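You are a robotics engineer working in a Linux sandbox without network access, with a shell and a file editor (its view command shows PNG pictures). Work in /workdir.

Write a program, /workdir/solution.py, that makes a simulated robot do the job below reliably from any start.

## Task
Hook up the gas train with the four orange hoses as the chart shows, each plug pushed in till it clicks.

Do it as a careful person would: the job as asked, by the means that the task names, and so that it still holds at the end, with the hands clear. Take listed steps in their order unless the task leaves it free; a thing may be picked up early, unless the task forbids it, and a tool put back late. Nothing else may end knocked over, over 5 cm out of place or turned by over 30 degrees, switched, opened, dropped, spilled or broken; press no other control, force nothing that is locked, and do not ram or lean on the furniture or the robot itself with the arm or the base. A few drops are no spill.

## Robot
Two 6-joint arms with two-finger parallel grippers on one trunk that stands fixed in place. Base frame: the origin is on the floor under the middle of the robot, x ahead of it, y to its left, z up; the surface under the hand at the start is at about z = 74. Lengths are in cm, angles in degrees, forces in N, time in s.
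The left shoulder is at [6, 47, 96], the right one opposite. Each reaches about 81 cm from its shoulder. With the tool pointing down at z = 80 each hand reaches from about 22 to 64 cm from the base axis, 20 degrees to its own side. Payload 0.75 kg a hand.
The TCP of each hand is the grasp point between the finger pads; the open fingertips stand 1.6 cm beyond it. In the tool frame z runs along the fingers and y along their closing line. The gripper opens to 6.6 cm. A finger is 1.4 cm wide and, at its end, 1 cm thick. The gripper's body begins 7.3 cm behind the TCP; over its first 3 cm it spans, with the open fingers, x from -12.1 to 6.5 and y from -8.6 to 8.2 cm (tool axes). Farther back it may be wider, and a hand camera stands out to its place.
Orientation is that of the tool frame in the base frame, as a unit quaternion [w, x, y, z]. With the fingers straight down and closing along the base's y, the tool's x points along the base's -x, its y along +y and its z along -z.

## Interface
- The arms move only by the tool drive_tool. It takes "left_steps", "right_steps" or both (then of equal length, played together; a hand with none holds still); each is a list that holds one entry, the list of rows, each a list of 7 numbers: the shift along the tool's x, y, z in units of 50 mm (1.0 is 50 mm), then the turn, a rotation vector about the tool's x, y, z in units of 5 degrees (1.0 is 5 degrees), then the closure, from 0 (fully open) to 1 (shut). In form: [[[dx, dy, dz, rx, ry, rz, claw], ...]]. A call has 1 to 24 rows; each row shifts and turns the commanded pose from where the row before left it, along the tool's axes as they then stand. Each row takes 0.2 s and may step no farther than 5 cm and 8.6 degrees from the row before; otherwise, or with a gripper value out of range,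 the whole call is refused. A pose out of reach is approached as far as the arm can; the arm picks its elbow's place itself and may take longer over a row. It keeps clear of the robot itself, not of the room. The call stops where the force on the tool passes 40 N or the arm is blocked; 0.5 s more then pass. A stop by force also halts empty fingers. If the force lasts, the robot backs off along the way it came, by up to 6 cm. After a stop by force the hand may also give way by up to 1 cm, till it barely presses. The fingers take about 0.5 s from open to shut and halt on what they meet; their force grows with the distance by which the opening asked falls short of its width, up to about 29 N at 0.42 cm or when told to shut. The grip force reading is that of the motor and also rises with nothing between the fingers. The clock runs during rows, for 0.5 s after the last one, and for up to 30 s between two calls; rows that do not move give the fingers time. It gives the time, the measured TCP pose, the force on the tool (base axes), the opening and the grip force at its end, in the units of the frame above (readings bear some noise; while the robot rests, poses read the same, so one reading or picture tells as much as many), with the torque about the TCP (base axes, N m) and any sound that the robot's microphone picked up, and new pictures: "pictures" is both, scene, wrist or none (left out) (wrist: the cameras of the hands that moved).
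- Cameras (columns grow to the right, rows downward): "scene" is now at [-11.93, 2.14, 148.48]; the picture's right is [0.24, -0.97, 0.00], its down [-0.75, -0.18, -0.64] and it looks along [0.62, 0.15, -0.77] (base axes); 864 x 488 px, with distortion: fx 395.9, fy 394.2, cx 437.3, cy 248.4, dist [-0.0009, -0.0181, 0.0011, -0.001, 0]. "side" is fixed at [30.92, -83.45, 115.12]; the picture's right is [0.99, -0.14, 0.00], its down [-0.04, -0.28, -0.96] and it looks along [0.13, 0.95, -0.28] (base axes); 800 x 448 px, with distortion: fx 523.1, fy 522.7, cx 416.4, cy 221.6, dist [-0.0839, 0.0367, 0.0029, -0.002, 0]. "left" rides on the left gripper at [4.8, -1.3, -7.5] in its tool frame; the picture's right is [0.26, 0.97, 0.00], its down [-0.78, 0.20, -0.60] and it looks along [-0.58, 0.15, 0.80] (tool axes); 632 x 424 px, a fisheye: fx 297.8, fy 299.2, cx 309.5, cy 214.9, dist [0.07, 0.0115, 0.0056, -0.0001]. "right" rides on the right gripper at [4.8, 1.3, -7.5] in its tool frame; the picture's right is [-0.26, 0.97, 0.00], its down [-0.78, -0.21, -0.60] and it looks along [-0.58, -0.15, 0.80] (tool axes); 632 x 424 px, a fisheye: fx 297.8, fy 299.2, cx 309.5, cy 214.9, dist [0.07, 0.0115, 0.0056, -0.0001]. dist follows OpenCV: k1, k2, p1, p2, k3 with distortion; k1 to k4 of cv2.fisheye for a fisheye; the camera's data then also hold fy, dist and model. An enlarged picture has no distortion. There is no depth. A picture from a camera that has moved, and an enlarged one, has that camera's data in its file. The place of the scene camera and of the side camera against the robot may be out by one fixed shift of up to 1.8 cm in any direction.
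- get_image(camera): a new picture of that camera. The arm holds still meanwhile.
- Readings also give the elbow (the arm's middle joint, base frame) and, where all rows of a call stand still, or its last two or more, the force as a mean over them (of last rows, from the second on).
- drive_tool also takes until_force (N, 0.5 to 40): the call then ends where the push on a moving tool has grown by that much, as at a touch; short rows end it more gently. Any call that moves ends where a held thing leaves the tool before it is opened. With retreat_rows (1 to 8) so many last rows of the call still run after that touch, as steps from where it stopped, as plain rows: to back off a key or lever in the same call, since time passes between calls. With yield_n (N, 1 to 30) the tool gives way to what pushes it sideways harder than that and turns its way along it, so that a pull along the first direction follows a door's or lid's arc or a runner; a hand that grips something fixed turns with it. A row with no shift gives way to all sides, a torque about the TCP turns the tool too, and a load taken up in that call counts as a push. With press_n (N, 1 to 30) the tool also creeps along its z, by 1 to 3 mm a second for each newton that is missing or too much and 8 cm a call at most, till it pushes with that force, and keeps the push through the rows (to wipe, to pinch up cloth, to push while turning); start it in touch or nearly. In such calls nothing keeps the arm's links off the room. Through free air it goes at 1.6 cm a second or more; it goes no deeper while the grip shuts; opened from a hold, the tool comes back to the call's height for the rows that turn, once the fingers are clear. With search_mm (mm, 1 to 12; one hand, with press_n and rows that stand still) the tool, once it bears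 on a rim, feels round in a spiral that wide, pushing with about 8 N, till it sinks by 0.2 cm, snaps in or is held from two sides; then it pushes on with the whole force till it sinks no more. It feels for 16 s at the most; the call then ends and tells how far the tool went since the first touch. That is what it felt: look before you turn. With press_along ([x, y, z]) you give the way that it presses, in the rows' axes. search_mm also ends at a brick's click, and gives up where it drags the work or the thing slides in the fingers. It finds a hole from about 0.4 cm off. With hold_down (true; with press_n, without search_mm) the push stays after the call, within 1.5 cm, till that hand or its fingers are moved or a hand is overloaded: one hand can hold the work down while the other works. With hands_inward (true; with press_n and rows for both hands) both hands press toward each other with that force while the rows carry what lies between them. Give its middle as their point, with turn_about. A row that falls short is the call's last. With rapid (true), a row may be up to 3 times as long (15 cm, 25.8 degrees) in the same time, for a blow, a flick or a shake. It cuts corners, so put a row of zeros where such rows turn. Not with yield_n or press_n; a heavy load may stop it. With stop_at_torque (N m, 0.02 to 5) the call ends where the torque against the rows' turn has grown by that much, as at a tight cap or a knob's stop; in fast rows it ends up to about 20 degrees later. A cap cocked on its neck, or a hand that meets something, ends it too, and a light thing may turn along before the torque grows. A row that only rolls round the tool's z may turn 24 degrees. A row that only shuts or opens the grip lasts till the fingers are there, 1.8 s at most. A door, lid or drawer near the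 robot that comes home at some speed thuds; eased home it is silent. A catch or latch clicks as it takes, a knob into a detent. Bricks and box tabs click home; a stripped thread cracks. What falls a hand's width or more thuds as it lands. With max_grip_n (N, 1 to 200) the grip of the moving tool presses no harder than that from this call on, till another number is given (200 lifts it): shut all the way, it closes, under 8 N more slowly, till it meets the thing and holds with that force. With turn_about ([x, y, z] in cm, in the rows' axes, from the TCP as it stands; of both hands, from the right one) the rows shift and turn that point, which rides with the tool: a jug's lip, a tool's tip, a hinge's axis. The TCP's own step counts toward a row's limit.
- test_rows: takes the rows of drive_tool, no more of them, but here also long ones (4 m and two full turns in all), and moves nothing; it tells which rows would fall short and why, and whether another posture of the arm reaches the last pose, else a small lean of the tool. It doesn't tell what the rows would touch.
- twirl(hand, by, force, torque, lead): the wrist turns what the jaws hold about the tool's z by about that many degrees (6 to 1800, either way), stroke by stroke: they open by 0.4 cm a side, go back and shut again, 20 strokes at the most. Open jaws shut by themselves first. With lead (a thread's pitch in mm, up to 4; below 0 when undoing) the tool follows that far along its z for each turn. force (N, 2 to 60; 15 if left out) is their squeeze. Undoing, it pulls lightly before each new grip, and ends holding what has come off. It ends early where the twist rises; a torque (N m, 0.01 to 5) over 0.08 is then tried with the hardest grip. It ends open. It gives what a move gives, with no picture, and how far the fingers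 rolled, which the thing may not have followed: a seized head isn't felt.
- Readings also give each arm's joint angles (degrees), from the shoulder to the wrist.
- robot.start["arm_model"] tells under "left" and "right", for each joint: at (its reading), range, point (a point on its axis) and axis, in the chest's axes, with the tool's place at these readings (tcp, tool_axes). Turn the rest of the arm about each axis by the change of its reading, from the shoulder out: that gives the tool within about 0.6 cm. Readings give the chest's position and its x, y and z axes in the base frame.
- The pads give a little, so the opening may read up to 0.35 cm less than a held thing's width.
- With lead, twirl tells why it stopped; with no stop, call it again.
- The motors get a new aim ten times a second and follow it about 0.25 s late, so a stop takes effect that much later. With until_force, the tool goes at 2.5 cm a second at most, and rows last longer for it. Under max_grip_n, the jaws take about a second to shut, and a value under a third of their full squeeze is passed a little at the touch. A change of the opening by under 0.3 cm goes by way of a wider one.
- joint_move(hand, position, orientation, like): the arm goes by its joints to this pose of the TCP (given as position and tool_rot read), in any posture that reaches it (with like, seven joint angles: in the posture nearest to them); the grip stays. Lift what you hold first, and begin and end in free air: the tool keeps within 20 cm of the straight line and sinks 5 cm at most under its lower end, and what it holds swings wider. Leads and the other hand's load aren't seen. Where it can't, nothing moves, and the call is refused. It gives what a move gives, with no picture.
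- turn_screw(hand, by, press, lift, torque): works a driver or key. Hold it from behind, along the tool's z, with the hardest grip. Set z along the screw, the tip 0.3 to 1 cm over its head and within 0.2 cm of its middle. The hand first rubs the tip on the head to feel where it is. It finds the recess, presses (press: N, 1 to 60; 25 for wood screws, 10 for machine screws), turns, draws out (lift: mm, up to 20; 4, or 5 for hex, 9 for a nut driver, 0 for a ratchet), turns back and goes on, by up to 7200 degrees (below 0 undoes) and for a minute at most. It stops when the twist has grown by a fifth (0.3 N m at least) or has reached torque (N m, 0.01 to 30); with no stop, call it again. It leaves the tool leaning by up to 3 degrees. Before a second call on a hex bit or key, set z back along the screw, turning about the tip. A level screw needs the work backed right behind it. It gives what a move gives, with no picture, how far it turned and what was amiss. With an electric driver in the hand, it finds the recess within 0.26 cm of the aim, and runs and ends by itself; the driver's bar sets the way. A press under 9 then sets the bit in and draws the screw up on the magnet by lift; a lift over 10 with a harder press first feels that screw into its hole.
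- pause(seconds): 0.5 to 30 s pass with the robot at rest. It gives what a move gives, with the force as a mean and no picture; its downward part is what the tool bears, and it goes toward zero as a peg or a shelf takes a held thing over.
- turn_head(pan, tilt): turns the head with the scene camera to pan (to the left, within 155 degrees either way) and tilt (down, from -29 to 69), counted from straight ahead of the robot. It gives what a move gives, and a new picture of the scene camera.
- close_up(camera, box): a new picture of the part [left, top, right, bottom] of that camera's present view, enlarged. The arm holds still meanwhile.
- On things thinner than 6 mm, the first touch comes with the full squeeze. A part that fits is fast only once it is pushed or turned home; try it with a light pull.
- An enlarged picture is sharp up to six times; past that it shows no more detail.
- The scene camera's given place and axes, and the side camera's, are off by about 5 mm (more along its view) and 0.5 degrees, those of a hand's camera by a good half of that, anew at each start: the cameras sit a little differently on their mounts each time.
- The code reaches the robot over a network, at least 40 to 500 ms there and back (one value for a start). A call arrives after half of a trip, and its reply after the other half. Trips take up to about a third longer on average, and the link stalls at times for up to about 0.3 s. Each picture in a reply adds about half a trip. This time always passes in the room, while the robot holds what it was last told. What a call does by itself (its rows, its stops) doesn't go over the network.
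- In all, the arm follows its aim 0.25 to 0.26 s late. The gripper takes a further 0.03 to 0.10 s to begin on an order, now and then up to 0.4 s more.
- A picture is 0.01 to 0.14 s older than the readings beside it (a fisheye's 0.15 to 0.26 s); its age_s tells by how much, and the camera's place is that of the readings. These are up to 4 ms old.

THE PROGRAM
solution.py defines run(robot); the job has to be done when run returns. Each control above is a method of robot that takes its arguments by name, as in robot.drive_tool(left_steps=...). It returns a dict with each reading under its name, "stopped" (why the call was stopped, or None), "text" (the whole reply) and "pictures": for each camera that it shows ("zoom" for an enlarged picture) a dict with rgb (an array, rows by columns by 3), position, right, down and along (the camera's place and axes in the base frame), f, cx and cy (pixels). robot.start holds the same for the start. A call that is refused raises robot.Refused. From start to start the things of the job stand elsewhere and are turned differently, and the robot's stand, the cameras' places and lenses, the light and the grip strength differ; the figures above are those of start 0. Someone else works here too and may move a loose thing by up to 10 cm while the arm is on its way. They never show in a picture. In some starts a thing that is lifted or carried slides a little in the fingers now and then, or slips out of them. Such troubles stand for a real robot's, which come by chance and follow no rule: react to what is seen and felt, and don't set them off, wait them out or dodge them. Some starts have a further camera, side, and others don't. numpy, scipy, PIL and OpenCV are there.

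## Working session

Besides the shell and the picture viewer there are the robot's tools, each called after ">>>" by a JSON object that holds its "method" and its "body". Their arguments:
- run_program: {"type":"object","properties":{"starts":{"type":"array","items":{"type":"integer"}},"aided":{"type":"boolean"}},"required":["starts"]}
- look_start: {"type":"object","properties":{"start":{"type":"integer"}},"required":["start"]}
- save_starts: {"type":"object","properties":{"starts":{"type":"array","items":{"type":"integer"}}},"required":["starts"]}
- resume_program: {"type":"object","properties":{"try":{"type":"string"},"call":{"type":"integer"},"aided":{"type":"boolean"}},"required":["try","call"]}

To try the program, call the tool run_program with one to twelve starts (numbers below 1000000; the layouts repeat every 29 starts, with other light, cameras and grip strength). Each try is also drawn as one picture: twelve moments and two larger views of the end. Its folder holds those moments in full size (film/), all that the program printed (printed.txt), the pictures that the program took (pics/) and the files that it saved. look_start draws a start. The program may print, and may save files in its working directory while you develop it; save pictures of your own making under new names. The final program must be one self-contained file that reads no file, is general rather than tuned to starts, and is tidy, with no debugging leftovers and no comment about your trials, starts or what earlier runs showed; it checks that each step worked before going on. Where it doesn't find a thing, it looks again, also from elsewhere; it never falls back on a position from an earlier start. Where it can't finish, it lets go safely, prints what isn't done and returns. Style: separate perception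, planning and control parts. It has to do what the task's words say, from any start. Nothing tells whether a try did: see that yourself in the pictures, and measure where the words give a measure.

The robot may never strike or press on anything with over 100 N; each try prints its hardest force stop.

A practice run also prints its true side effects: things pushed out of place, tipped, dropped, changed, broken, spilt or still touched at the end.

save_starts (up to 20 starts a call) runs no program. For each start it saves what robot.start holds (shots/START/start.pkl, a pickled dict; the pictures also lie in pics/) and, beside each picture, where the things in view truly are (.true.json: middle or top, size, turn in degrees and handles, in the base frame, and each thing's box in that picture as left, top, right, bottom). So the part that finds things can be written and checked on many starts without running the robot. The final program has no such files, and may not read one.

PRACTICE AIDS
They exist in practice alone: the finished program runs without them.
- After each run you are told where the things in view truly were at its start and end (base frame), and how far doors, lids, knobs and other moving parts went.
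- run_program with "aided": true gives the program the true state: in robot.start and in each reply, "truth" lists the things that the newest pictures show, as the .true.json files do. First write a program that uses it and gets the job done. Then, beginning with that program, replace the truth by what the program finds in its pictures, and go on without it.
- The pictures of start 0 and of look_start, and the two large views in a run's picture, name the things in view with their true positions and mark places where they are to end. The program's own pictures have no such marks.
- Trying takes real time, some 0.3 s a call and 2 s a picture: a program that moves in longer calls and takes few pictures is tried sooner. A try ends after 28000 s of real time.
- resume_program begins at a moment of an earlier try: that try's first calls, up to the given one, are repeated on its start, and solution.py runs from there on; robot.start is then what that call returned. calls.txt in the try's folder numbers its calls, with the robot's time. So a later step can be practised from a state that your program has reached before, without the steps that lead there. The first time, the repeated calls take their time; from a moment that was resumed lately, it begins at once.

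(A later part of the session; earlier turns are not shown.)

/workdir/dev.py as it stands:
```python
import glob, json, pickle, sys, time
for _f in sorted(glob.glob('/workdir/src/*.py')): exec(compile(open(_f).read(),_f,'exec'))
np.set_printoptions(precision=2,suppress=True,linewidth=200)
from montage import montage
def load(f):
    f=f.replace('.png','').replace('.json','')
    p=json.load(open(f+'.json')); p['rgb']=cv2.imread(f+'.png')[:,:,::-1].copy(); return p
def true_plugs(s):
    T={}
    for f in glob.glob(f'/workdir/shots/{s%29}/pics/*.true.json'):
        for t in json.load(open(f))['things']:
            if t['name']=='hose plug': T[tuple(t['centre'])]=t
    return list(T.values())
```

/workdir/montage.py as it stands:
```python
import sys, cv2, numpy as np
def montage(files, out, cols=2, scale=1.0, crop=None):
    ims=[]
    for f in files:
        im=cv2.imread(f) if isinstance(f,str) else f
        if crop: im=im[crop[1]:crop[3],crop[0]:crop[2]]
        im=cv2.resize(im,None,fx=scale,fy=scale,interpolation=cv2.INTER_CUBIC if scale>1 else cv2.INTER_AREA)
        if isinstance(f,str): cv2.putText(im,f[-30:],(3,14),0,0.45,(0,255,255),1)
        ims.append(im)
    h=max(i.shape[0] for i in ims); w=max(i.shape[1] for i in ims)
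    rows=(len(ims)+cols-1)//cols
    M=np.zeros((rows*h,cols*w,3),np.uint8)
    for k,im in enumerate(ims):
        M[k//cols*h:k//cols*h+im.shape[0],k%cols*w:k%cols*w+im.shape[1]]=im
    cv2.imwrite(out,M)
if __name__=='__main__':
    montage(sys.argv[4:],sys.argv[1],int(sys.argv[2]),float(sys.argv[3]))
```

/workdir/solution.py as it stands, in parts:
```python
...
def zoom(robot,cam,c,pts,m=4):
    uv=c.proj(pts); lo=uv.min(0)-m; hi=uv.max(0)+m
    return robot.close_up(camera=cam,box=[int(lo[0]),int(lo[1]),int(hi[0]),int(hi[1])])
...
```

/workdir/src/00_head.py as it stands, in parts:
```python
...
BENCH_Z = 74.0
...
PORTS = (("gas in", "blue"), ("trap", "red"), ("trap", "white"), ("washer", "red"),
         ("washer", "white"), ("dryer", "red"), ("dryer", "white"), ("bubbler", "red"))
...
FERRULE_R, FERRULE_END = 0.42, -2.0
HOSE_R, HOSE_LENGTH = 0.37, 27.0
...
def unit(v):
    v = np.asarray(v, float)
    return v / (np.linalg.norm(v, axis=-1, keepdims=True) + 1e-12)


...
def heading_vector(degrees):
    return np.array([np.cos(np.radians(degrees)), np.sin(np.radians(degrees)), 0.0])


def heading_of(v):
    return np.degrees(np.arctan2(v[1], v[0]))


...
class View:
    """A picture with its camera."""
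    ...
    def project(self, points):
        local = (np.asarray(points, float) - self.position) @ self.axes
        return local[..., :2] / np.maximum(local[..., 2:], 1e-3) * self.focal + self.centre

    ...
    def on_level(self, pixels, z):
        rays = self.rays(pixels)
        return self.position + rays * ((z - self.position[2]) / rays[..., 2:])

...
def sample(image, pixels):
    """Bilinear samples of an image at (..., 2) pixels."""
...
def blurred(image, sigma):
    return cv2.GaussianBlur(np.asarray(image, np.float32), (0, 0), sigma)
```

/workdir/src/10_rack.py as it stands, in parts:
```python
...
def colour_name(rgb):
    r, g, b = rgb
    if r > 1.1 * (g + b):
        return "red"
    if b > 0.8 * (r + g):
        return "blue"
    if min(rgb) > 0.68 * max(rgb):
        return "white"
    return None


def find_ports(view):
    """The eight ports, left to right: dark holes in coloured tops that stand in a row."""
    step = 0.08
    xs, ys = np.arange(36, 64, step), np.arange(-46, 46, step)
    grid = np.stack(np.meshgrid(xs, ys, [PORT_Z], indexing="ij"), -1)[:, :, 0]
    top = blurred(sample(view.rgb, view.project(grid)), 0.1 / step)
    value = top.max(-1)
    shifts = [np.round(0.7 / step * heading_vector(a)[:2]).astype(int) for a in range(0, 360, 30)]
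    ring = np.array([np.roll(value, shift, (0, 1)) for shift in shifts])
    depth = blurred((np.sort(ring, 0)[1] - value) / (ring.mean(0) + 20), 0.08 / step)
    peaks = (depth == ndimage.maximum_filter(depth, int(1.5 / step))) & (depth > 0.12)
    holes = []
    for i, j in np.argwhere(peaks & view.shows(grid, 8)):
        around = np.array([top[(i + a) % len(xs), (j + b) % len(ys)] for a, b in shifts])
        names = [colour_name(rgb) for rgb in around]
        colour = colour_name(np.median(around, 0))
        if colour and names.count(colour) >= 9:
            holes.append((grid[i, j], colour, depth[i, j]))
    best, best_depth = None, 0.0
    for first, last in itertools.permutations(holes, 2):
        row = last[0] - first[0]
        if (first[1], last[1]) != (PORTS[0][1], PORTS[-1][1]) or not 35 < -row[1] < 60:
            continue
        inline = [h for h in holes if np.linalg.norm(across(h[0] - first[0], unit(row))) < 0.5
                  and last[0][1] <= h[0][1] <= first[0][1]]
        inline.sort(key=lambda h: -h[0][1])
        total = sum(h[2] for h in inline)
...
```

```bash
cd /workdir; python3 - <<'E'
import re
s=open('src/00_head.py').read()
s=s.replace('''LINKS =''','''PORT_OFFSETS = np.array([0.0, 9.0, 13.0, 21.0, 25.0, 33.0, 37.0, 46.0])
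LINKS =''')
open('src/00_head.py','w').write(s)
s=open('src/10_rack.py').read()
i=s.index('    best, best_depth = None')
s=s[:i]+'''    return fit_row(holes)


def fit_row(holes):
    """Lay the rack's row of ports through the holes that were seen."""
    places = np.array([hole[0] for hole in holes]).reshape(-1, 3)
    fits = np.array([[hole[1] == colour for hole in holes] for _, colour in PORTS])
    options = np.argwhere(fits)
    best = []
    for (i, a), (j, b) in itertools.combinations(options, 2):
        span = PORT_OFFSETS[j] - PORT_OFFSETS[i]
        if span < 20:
            continue
        along = (places[b] - places[a]) / span
        if abs(np.linalg.norm(along) - 1) > 0.06 or along[1] > -0.8:
            continue
        row = places[a] + np.outer(PORT_OFFSETS - PORT_OFFSETS[i], along)
        misses = np.linalg.norm(row[:, None] - places, axis=-1) + 9.0 * ~fits
        matched = [(k, misses[k].argmin()) for k in range(len(PORTS)) if misses[k].min() < 0.4]
        best = max(best, matched, key=len)
    if len(best) < 6:
        return None
    ports, seen = np.array(best).T
    along = unit(np.polyfit(PORT_OFFSETS[ports], places[seen], 1)[0])
    return places[seen].mean(0) + np.outer(PORT_OFFSETS - PORT_OFFSETS[ports].mean(), along)


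'''
s=s.replace("if b > 0.8 * (r + g)","if b > 0.7 * (r + g)")
open('src/10_rack.py','w').write(s)
E
cat > src/20_bench.py <<'E'
# ----------------------------------------------------------------------------
# Perception: hoses that lie on the bench
# ----------------------------------------------------------------------------
def orangeness(rgb):
    """1 on a hose, 0 elsewhere."""
    r, g, b = np.moveaxis(np.asarray(rgb, np.float32) + 4.0, -1, 0)
    return (np.clip(((r - b) / r - 0.42) / 0.2, 0, 1) * np.clip((0.72 - g / r) / 0.1, 0, 1)
            * np.clip(((g - b) / r - 0.05) / 0.08, 0, 1))


class Hose:
    """A hose on the bench: its centre line, its plugs as (middle, nose direction), and how
    strongly the picture says that something lies across it."""

    def __init__(self, line, plugs, covered):
        self.line, self.plugs, self.covered = line, plugs, covered


class BenchMap:
    """The bench in front of the rack as seen from straight above."""

    STEP = 0.0625
    ORIGIN = np.array([12.0, -52.0, BENCH_Z + 0.75])

    def __init__(self, views, rack_front):
        xs = np.arange(self.ORIGIN[0], rack_front + 1.0, self.STEP)
        ys = np.arange(self.ORIGIN[1], -self.ORIGIN[1], self.STEP)
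        grid = np.stack(np.meshgrid(xs, ys, self.ORIGIN[2:], indexing="ij"), -1)[:, :, 0]
        total, weight = np.zeros(grid.shape, np.float32), np.full(grid.shape[:2], 1e-6, np.float32)
        for view in views:
            pixels = view.project(grid)
            inside = np.clip(np.minimum(pixels, view.size - 1 - pixels).min(-1), 0, 40)
            total += sample(view.rgb, pixels) * inside[..., None]
            weight += inside
        self.rgb = blurred(total / weight[..., None], 0.05 / self.STEP)
        self.seen = weight > 0.5
        self.orange = orangeness(self.rgb).astype(np.float32)
        near = (blurred(self.orange, 1.5 / self.STEP) > 0.02) & self.seen
        value = self.rgb.mean(-1)
        bench = np.percentile(value[near], 70) if near.any() else 255.0
        self.dark = (np.clip((0.78 - value / bench) / 0.2, 0, 1) * (1 - self.orange)).astype(np.float32)
        self.glow = np.maximum(self.rgb[..., 0] - self.rgb[..., 2], 0) * self.orange

    def at(self, image, points):
        return sample(image, (np.asarray(points)[..., 1::-1] - self.ORIGIN[1::-1]) / self.STEP)

    def plug_score(self, middles, headings):
        nose = np.stack([np.cos(headings), np.sin(headings)], -1)[:, None]
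        side = nose[..., ::-1] * [-1, 1]

        def mean(image, alongs, sides):
            a, s = np.array(list(itertools.product(alongs, sides))).T
            return self.at(image, middles[:, None] + a[:, None] * nose + s[:, None] * side).mean(-1)

        lengthwise = np.linspace(-1.1, 1.1, 7)
        body = mean(self.dark, lengthwise, np.linspace(-0.62, 0.62, 5))
        flanks = [mean(self.dark, lengthwise, (s, 1.15 * s)) for s in (-1.15, 1.15)]
        ends = mean(self.dark, (-1.55, 1.55), (-0.65, 0.0, 0.65))
        hose = mean(self.orange, (-2.3, -2.7, -3.1), (-0.35, 0.0, 0.35))
        ferrule = mean(self.orange, (-1.6,), (0.0,))
        return body * (1 - 0.25 * sum(flanks) - 0.5 * ends) * np.minimum(hose / 0.55, 1) - 0.2 * ferrule

    def find_plugs(self):
        solid = blurred(self.dark, 0.45 / self.STEP) > 0.6
        beside = ndimage.maximum_filter(self.orange, int(5.5 / self.STEP)) > 0.8
        spots = np.argwhere((solid & beside & self.seen)[::3, ::3]) * 3 * self.STEP + self.ORIGIN[:2]
        if not len(spots):
            return []
        headings = np.radians(np.arange(0, 360, 10))
        scores = np.array([self.plug_score(spots, np.full(len(spots), h)) for h in headings])
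        score, heading = scores.max(0), headings[scores.argmax(0)]
        fine = np.array(list(itertools.product(np.linspace(-0.2, 0.2, 7), np.linspace(-0.2, 0.2, 7),
                                               np.radians(np.arange(-9, 10, 3)))))
        plugs = []
        while score.max() > 0.45:
            k = score.argmax()
            tries = np.append(spots[k], heading[k]) + fine
            weights = np.exp(60 * self.plug_score(tries[:, :2], tries[:, 2]).astype(float))
            x, y, h = weights @ tries / weights.sum()
            plugs.append((np.array([x, y, self.ORIGIN[2]]), heading_vector(np.degrees(h))))
            score[np.linalg.norm(spots - spots[k], axis=1) < 1.5] = 0
        return plugs

    def trace(self, plug, others):
        """Follow the hose from a plug; gives its centre line and the plug at its far end."""
        step, turns = 0.5, np.radians([-14, -8, -3, 0, 3, 8, 14])
        ridge = blurred(self.glow, 0.12 / self.STEP)
        ridge = np.minimum(ridge / np.percentile(ridge[self.orange > 0.9], 85), 1.0).astype(np.float32)
        start = (plug[0] + FERRULE_END * plug[1])[:2]
        paths = (start + np.outer(np.linspace(-0.4, 0.4, 5), plug[1][1::-1] * [-1, 1]))[:, None]
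        headings, costs = np.full(5, np.radians(heading_of(-plug[1]))), np.zeros(5)
        best = (np.inf, None, None)
        for count in range(1, int((HOSE_LENGTH + 1.5) / step) + 1):
            parent = np.repeat(np.arange(len(paths)), len(turns))
            bend = np.tile(turns, len(paths))
            headings = headings[parent] + bend
            forward = np.stack([np.cos(headings), np.sin(headings)], -1)
            ends = paths[parent, -1] + step * forward
            costs = costs[parent] + 1 - self.at(ridge, ends) + 12 * bend ** 2
            order = np.argsort(costs)
            cells = np.round(np.c_[ends / 0.1, headings / 0.1][order]).astype(int)
            keep = order[np.sort(np.unique(cells, axis=0, return_index=True)[1])[:700]]
            paths = np.concatenate([paths[parent[keep]], ends[keep, None]], 1)
            headings, costs, forward = headings[keep], costs[keep], forward[keep]
            short = HOSE_LENGTH - count * step
            if abs(short) < step / 2 and costs[0] + 14 < best[0]:
                best = (costs[0] + 14, paths[0], None)
            for other in others if abs(short) <= 1.5 else ():
                miss = np.linalg.norm(paths[:, -1] - (other[0] + FERRULE_END * other[1])[:2], axis=1)
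                total = costs + 4 * miss ** 2 + 20 * (1 - forward @ other[1][:2]) + short ** 2
                if total.min() < best[0]:
                    best = (total.min(), paths[total.argmin()], other)
        return best

    def covering(self, line):
        """The deepest dark stroke across the middle of a hose."""
        dense = ndimage.zoom(line, (6, 1), order=1)[8:-8]
        side = unit(np.gradient(dense, axis=0))[:, ::-1] * [-1, 1]
        glow = np.max([self.at(self.glow, dense + s * side) for s in (-0.08, 0.0, 0.08)], 0)
        glow = ndimage.gaussian_filter1d(glow, 0.8)
        return float(np.max(1 - glow / (ndimage.percentile_filter(glow, 70, 90) + 1e-3)))

    def find_hoses(self):
        plugs = self.find_plugs()
        traces = [(*self.trace(p, [q for q in plugs if q is not p]), p) for p in plugs]
        hoses, used = [], set()
        for _, line, far, near in sorted(traces, key=lambda t: t[0]):
            if id(near) in used:
                continue
            ends = [near] if far is None or id(far) in used else [near, far]
            used.update(id(p) for p in ends)
            visible = line[:np.flatnonzero(self.at(self.orange, line) > 0.5).max(initial=6) + 1]
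            level = np.full(len(visible), BENCH_Z + HOSE_R)
            hoses.append(Hose(np.c_[visible, level], ends, self.covering(visible)))
        return hoses


E
cat > t_bench.py <<'E'
from dev import *
ims=[]
for s in map(int,sys.argv[1:]):
    d=glob.glob(f'runs/00[789]_start{s}')[0]
    v=View(load(f'{d}/pics/003_zoom')); t=time.time()
    P=find_ports(v)
    m=BenchMap([v],P[:,0].min()-5); H=m.find_hoses(); t=time.time()-t
    T=np.array([t['centre'] for t in true_plugs(s)])
    E=np.array([p[0]-T[np.linalg.norm(T-p[0],axis=1).argmin()] for h in H for p in h.plugs])
    e=E.mean(0)
    col=v.rgb[:,380:480].mean((1,2)); g=col[:-3]-col[3:]; k=360+g[360:450].argmax()+1.5
    print(s,'G',P[0,:2]-e[:2],'n',[len(h.plugs) for h in H],'cov',np.array([h.covered for h in H]),'err',e[:2],E.std(0)[:2],'plate',v.on_level([430,k],83.3)[0].round(1),round(t,1))
    im=m.rgb[:,:,::-1].astype(np.uint8).copy()
    px=lambda p:np.round((p[...,1::-1]-m.ORIGIN[1::-1])/m.STEP).astype(np.int32)
    im=np.ascontiguousarray(im); 
    for h,c in zip(H,[(255,0,0),(255,255,0),(255,0,255),(0,0,0)]*3):
        cv2.polylines(im,[px(h.line)],False,c,1)
        for p in h.plugs: cv2.arrowedLine(im,tuple(px(p[0])),tuple(px(p[0]+3*p[1])),c,2)
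    im=np.ascontiguousarray(im[100:,200:-200][::-1,::-1])
    for h,c in zip(H,[(255,0,0),(255,255,0),(255,0,255),(0,0,0)]*3):
        q=px(h.plugs[0][0]); cv2.putText(im,'%.2f'%h.covered,(int(im.shape[1]-(q[0]-200)),int(im.shape[0]-(q[1]-100)-12)),0,0.8,c,2)
    ims.append(im)
montage(ims,'v/a.png',2,0.7)
E
python3 t_bench.py 0 1 2 3 4 5 6 7 8 9 10 11
```

```text
0 G [52.85 21.14] n [2, 2, 2, 1, 1] cov [0.09 0.33 0.11 1.   0.06] err [ 2.44 -1.02] [0.51 0.48] plate 22.0 5.0
1 G [51.78 25.9 ] n [2, 1, 1, 1, 1, 1, 1, 1, 1] cov [0.29 0.18 0.17 1.   1.   1.   1.   1.   0.05] err [1.23 1.12] [0.39 0.43] plate 21.0 6.6
2 G [47.67 16.04] n [2, 1, 2, 2, 1, 1, 1, 1] cov [0.06 0.06 0.34 0.1  0.37 0.35 0.09 1.  ] err [1.24 1.54] [0.45 0.57] plate 19.0 5.7
3 G [52.57 25.39] n [2, 2, 1, 2, 2, 1, 1] cov [0.07 0.09 0.06 0.06 0.06 0.06 0.16] err [0.08 0.84] [0.59 0.55] plate 20.1 6.7Traceback (most recent call last):
  File "/workdir/t_bench.py", line 7, in <module>
    m=BenchMap([v],P[:,0].min()-5); H=m.find_hoses(); t=time.time()-t
                   ~^^^^^
TypeError: 'NoneType' object is not subscriptable
```

View /workdir/v/a.png

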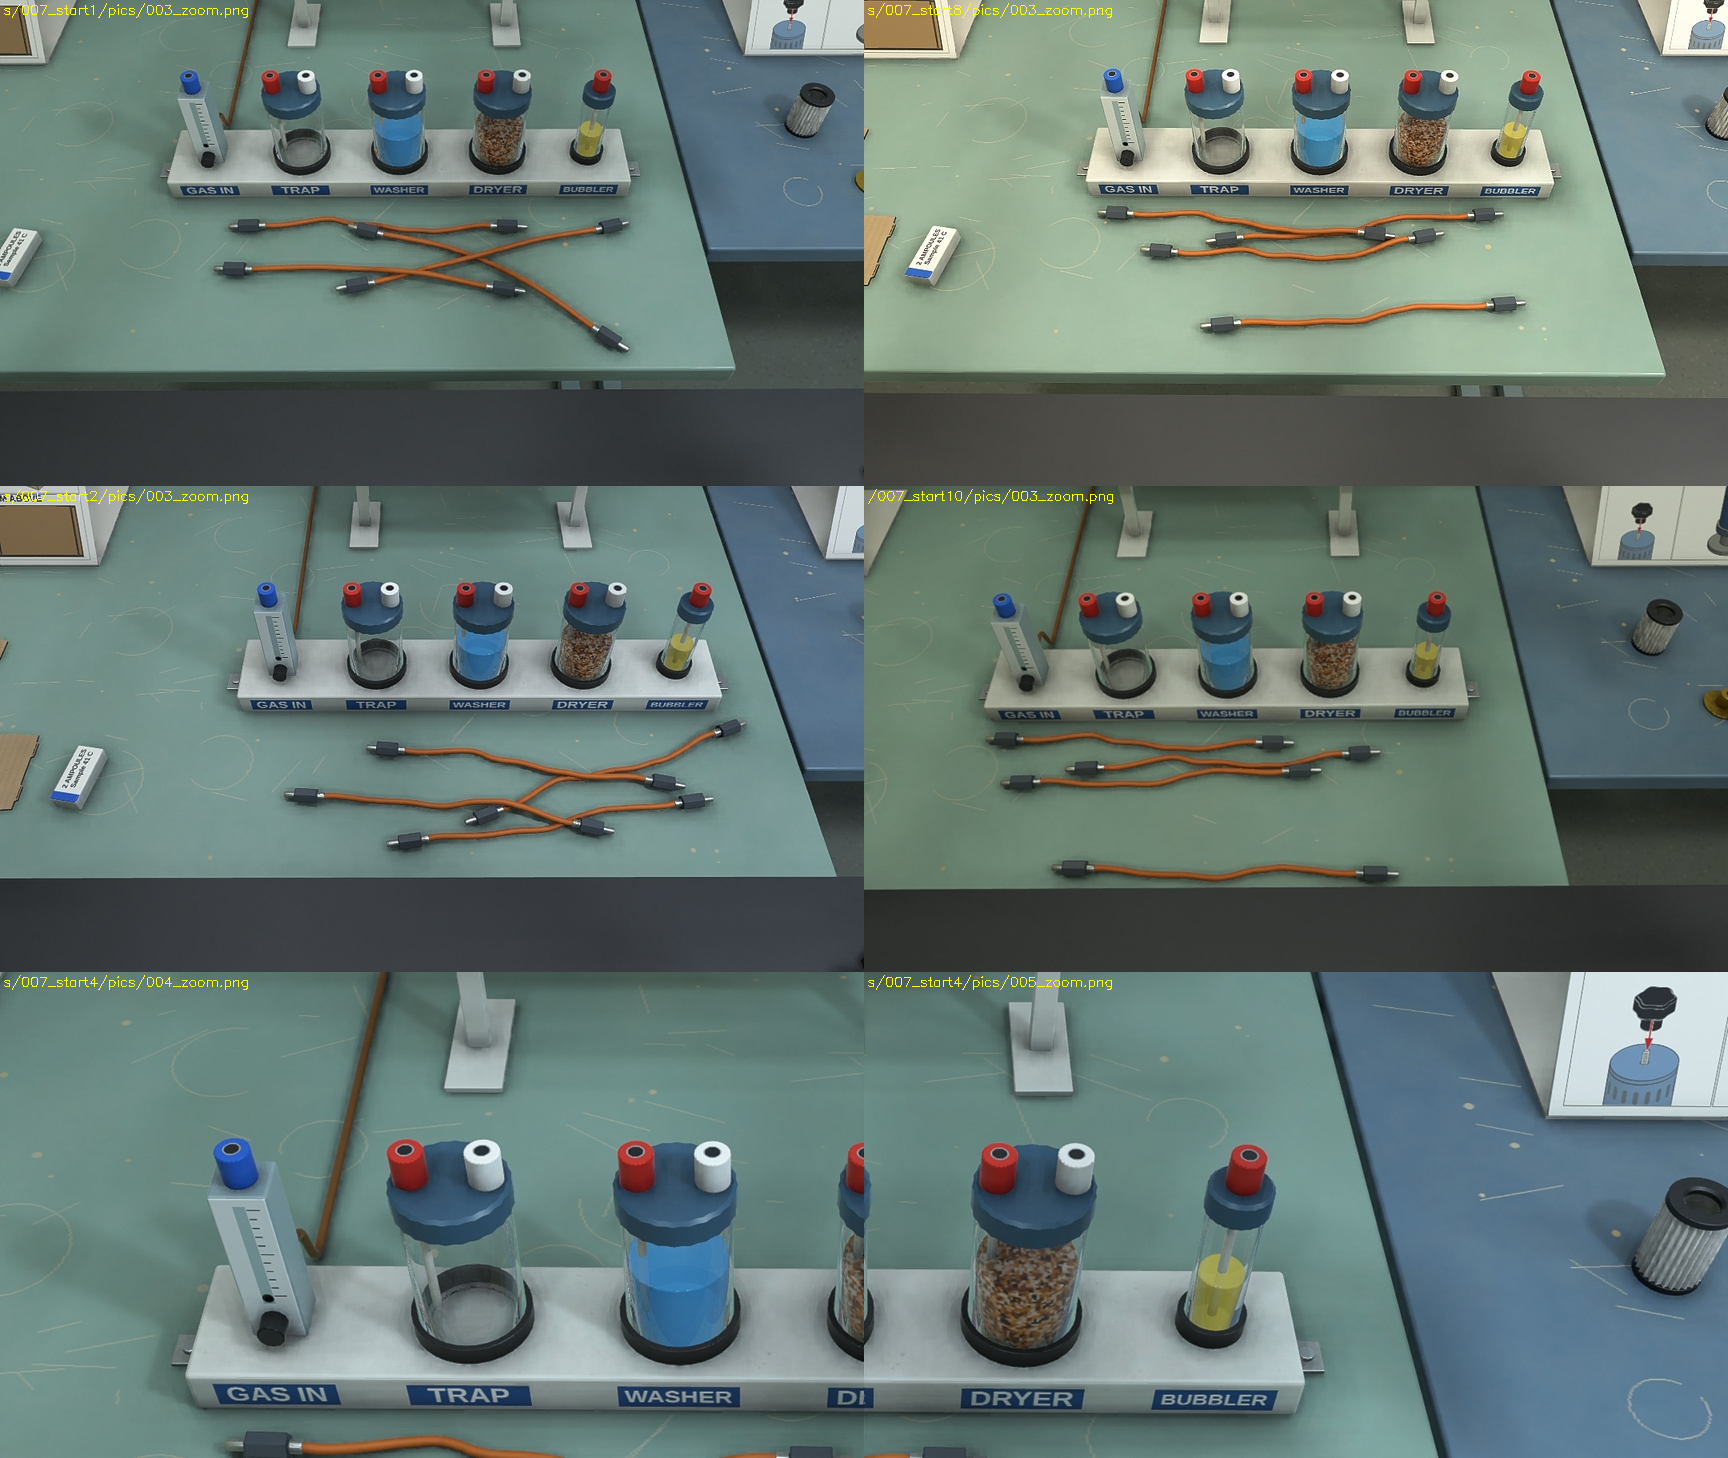

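```bash
cd /workdir; python3 - <<'E'
from dev import *
import dev
old=dev.fit_row
def f(h):
    print([(x[0][:2].round(1).tolist(),x[1],round(float(x[2]),2)) for x in h if 45<x[0][0]<57 and x[0][1]>-30]); return old(h)
dev.fit_row=f
for s in (4,7):
    v=View(load(f'runs/007_start{s}/pics/003_zoom')); print(find_ports(v))
v=View(load('runs/007_start1/pics/003_zoom')); m=BenchMap([v],48)
a=np.vstack([m.rgb[:,:,::-1][100:,300:-300],np.dstack([m.dark*255,m.orange*128,m.orange*255])[100:,300:-300]]).astype(np.uint8)
for p in m.find_plugs():
    px=lambda p:np.round((p[...,1::-1]-m.ORIGIN[1::-1])/m.STEP).astype(np.int32)-[300,100]
    cv2.arrowedLine(a,tuple(px(p[0])),tuple(px(p[0]+3*p[1])),(255,0,255),2); print(m.plug_score(p[0][None,:2],np.radians([heading_of(p[1])])),end='')
cv2.imwrite('v/a.png',a)
E
```

```text
[([47.2, 21.8], 'white', 0.13), ([48.3, 22.6], 'white', 0.15), ([54.8, -10.3], 'white', 0.65), ([55.0, 2.0], 'white', 0.65), ([55.0, 6.1], 'red', 0.56), ([55.0, 14.3], 'white', 0.67), ([55.2, 27.7], 'blue', 0.52)]
None
[([47.2, 22.4], 'white', 0.14), ([51.4, 1.0], 'white', 0.12), ([51.6, 12.6], 'white', 0.13), ([53.0, -9.8], 'white', 0.66), ([53.0, -5.8], 'red', 0.54), ([53.0, 2.1], 'white', 0.67), ([53.0, 6.1], 'red', 0.56), ([53.0, 14.0], 'white', 0.67), ([53.0, 18.0], 'red', 0.55), ([53.0, 27.0], 'blue', 0.53)]
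[[ 53.04  27.06  90.6 ]
 [ 53.04  18.06  90.6 ]
 [ 53.04  14.06  90.6 ]
 [ 53.04   6.06  90.6 ]
 [ 53.04   2.06  90.6 ]
 [ 53.04  -5.94  90.6 ]
 [ 53.04  -9.94  90.6 ]
 [ 53.04 -18.94  90.6 ]]
[0.71][0.47][0.65][0.61][0.61][0.58][0.58][0.56][0.53][0.5]
```

View /workdir/v/a.png

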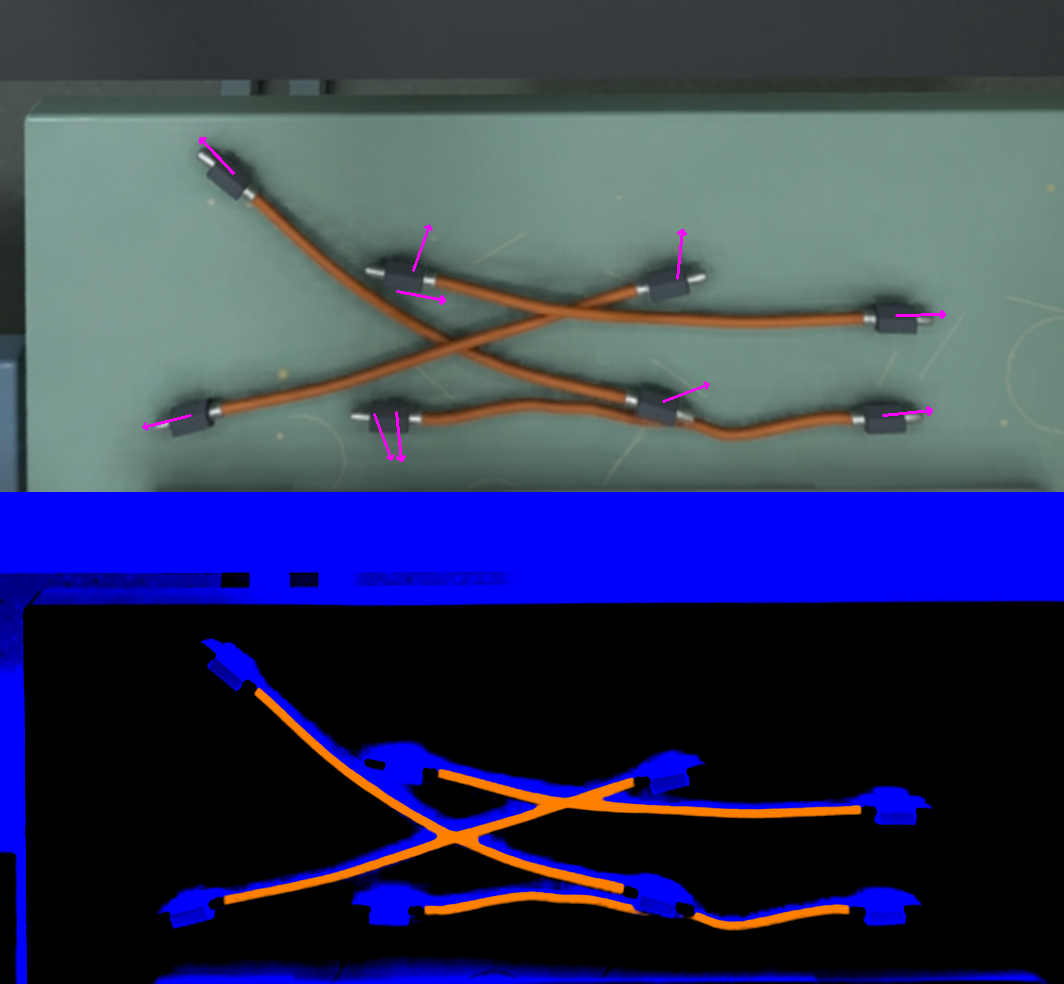

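```bash
cd /workdir; python3 - <<'E'
s=open('src/10_rack.py').read()
s=s.replace("if r > 1.1 * (g + b)","if r > 0.72 * (g + b)").replace("0.7 / step * heading","0.75 / step * heading").replace("depth > 0.12","depth > 0.2")
open('src/10_rack.py','w').write(s)
s=open('src/20_bench.py').read()
a=s.index("        value = self.rgb.mean(-1)"); b=s.index("        self.glow =")
s=s[:a]+'''        if not near.any():
            near = self.seen
        value, green = self.rgb.mean(-1), greenness(self.rgb)
        darker = np.clip((0.9 - value / np.percentile(value[near], 70)) / 0.15, 0, 1)
        greyer = np.clip((np.percentile(green[near], 70) - green - 0.06) / 0.08, 0, 1)
        self.dark = (darker * greyer * (1 - self.orange)).astype(np.float32)
'''+s[b:]
s=s.replace('''class Hose:''','''def greenness(rgb):
    """The bench's colour, alike in light and shade."""
    r, g, b = np.moveaxis(np.log(np.asarray(rgb, np.float32) + 4.0), -1, 0)
    return g - (r + b) / 2


class Hose:''')
s=s.replace("ferrule = mean(self.orange, (-1.6,), (0.0,))","ferrule = mean(self.orange, (-1.4, -1.7), (-0.2, 0.0, 0.2))")
s=s.replace("- 0.2 * ferrule","- 0.4 * ferrule").replace("axis=1) < 1.5] = 0","axis=1) < 1.45] = 0")
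s=s.replace('''        ridge = blurred(self.glow, 0.12 / self.STEP)
        ridge = np.minimum(ridge / np.percentile(ridge[self.orange > 0.9], 85), 1.0).astype(np.float32)
''','').replace("self.at(ridge, ends)","self.at(self.ridge, ends)")
s=s.replace('''
    def at(self''','''        ridge = blurred(self.glow, 0.12 / self.STEP)
        full = np.percentile(np.append(ridge[self.orange > 0.9], 1.0), 85)
        self.ridge = np.minimum(ridge / full, 1.0).astype(np.float32)

    def at(self''',1)
s=s.replace('''            cells = np.round(np.c_[ends / 0.1, headings / 0.1][order]).astype(int)
            keep = order[np.sort(np.unique(cells, axis=0, return_index=True)[1])[:700]]''','''            cells = np.round(np.c_[ends / 0.1, headings / 0.1][order]) @ [4e6, 1e3, 1]
            keep = order[np.sort(np.unique(cells, return_index=True)[1])[:700]]''')
open('src/20_bench.py','w').write(s)
E
python3 t_bench.py 0 1 2 3 4 5 6 7 8 9 10 11
```

```text
0 G [52.1  21.24] n [2, 1, 1, 1] cov [0.33 0.08 0.06 0.1 ] err [ 3.17 -1.2 ] [0.36 0.3 ] plate 22.0 1.1
1 G [51.54 26.08] n [1, 1, 1] cov [0.17 0.29 1.  ] err [1.46 0.95] [0.05 0.12] plate 21.0 0.8
2 G [47.31 16.37] n [1, 1] cov [0.08 0.24] err [1.61 1.22] [0.04 0.04] plate 19.0 0.7/workdir/t_bench.py:10: RuntimeWarning: Mean of empty slice.
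  e=E.mean(0)
numpy/_core/_methods.py:144: RuntimeWarning: invalid value encountered in scalar divide
  ret = ret.dtype.type(ret / rcount)
Traceback (most recent call last):
  File "/workdir/t_bench.py", line 12, in <module>
    print(s,'G',P[0,:2]-e[:2],'n',[len(h.plugs) for h in H],'cov',np.array([h.covered for h in H]),'err',e[:2],E.std(0)[:2],'plate',v.on_level([430,k],83.3)[0].round(1),round(t,1))
                        ~^^^^
IndexError: invalid index to scalar variable.
```

View /workdir/v/a.png

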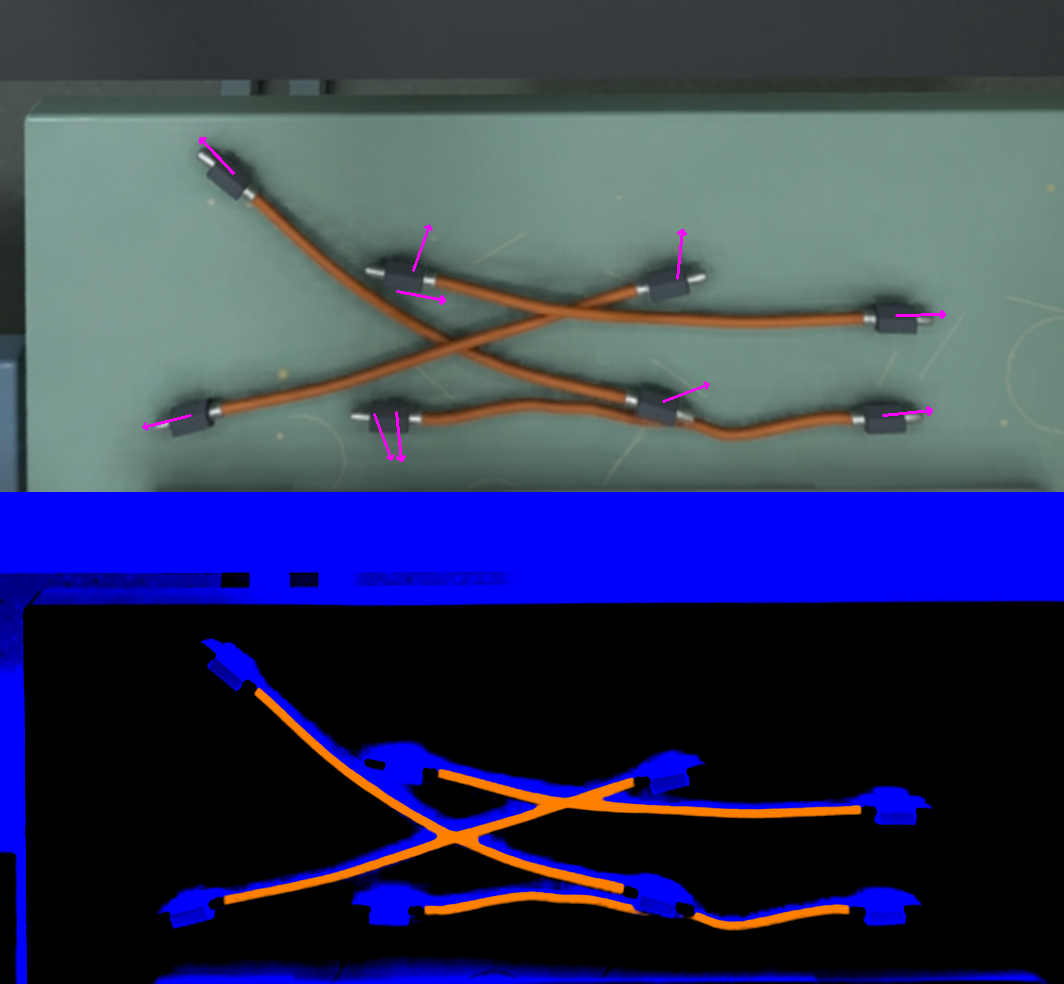

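```bash
cd /workdir; python3 - <<'E'
from dev import *
ims=[]
for s in (1,3):
    v=View(load(f'runs/007_start{s}/pics/003_zoom')); m=BenchMap([v],48)
    g=greenness(m.rgb)
    ims+= [a[180:,400:-400].astype(np.uint8) for a in (np.dstack([np.clip((g+0.2)*500,0,255)]*3),np.dstack([m.dark*255,m.orange*128,m.orange*255]))]
montage(ims,'v/a.png',2,0.8)
E
```

```text
(no output)
```

View /workdir/v/a.png

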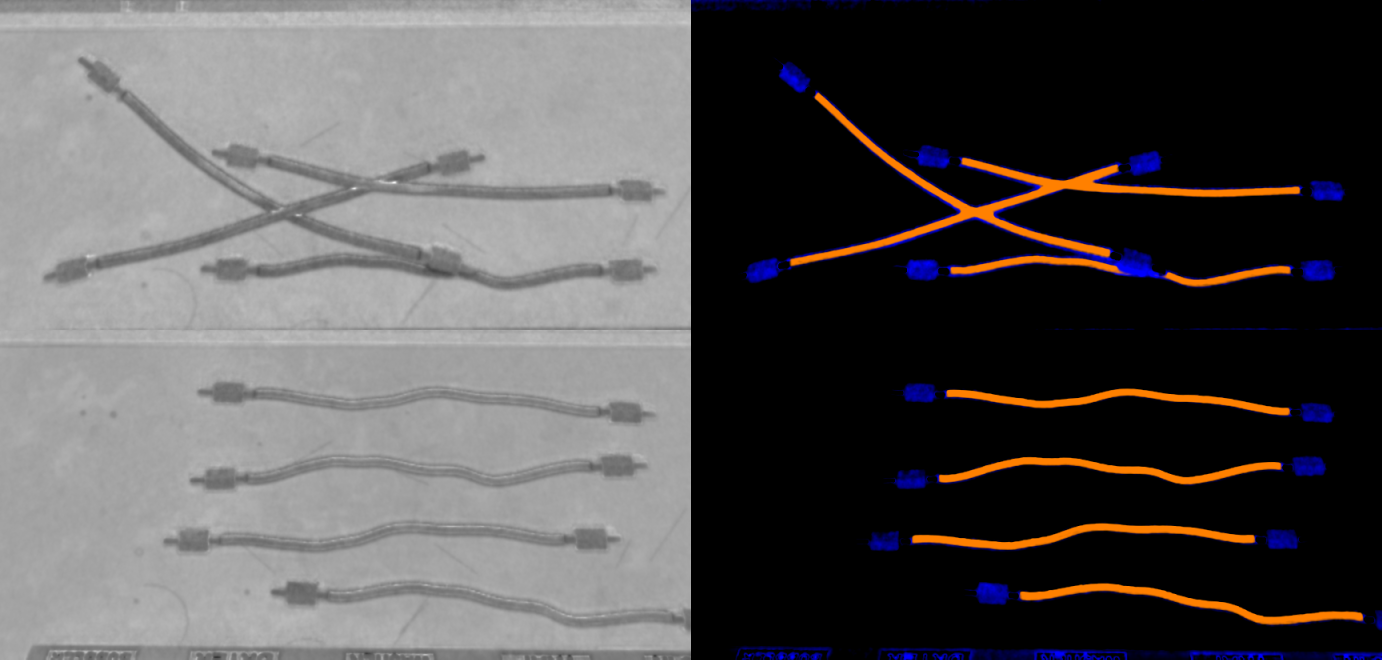

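```bash
cd /workdir; sed -i 's/- green - 0.06) \/ 0.08/- green - 0.03) \/ 0.05/' src/20_bench.py; rm v/a.png; python3 t_bench.py 0 1 2 3 4 5 6 7 8 9 10 11
```

```text
0 G [52.07 21.37] n [2, 2, 1, 1, 1] cov [0.33 0.11 0.07 0.06 1.  ] err [ 3.2  -1.33] [0.27 0.6 ] plate 22.0 1.4
1 G [51.6  26.04] n [2, 2, 2, 2] cov [0.11 0.23 0.3  1.  ] err [1.4  0.99] [0.08 0.08] plate 21.0 1.4
2 G [47.61 16.55] n [2, 2, 2, 2] cov [0.06 0.09 0.44 0.38] err [1.3  1.04] [0.79 0.97] plate 19.0 1.3
3 G [52.13 25.74] n [2, 2, 2, 2] cov [0.06 0.09 0.05 0.06] err [0.47 0.5 ] [0.16 0.07] plate 20.1 1.4
4 G [52.96 26.28] n [2, 2, 2, 2] cov [0.11 0.12 0.23 0.38] err [2.22 0.77] [0.7  1.29] plate 21.6 1.4
5 G [46.63 16.23] n [2, 2, 2, 2] cov [0.04 0.07 0.08 0.06] err [ 0.09 -1.  ] [0.04 0.13] plate 17.9 1.3
6 G [52.07 21.07] n [2, 2, 2, 2] cov [0.05 0.04 0.05 0.05] err [ 2.32 -0.06] [0.13 0.13] plate 21.8 1.4
7 G [51.71 26.02] n [2, 2, 2, 2] cov [0.04 0.27 0.05 0.06] err [1.31 1.06] [0.1  0.17] plate 21.0 1.4
8 G [52.14 20.96] n [2, 2, 2, 2] cov [0.04 0.05 0.08 0.91] err [ 1.18 -0.57] [0.16 0.2 ] plate 20.7 1.4
9 G [47.06 30.9 ] n [2, 2, 2, 2] cov [0.03 0.08 0.05 0.05] err [ 1.39 -0.54] [0.1  0.08] plate 19.0 1.3
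10 G [46.76 30.88] n [2, 2, 2, 2] cov [0.04 0.03 0.08 0.72] err [0.24 0.34] [0.11 0.09] plate 17.9 1.6
11 G [52.03 25.94] n [2, 2, 2, 2] cov [0.06 0.06 0.06 0.08] err [ 1.21 -0.01] [0.11 0.16] plate 20.7 1.4
```

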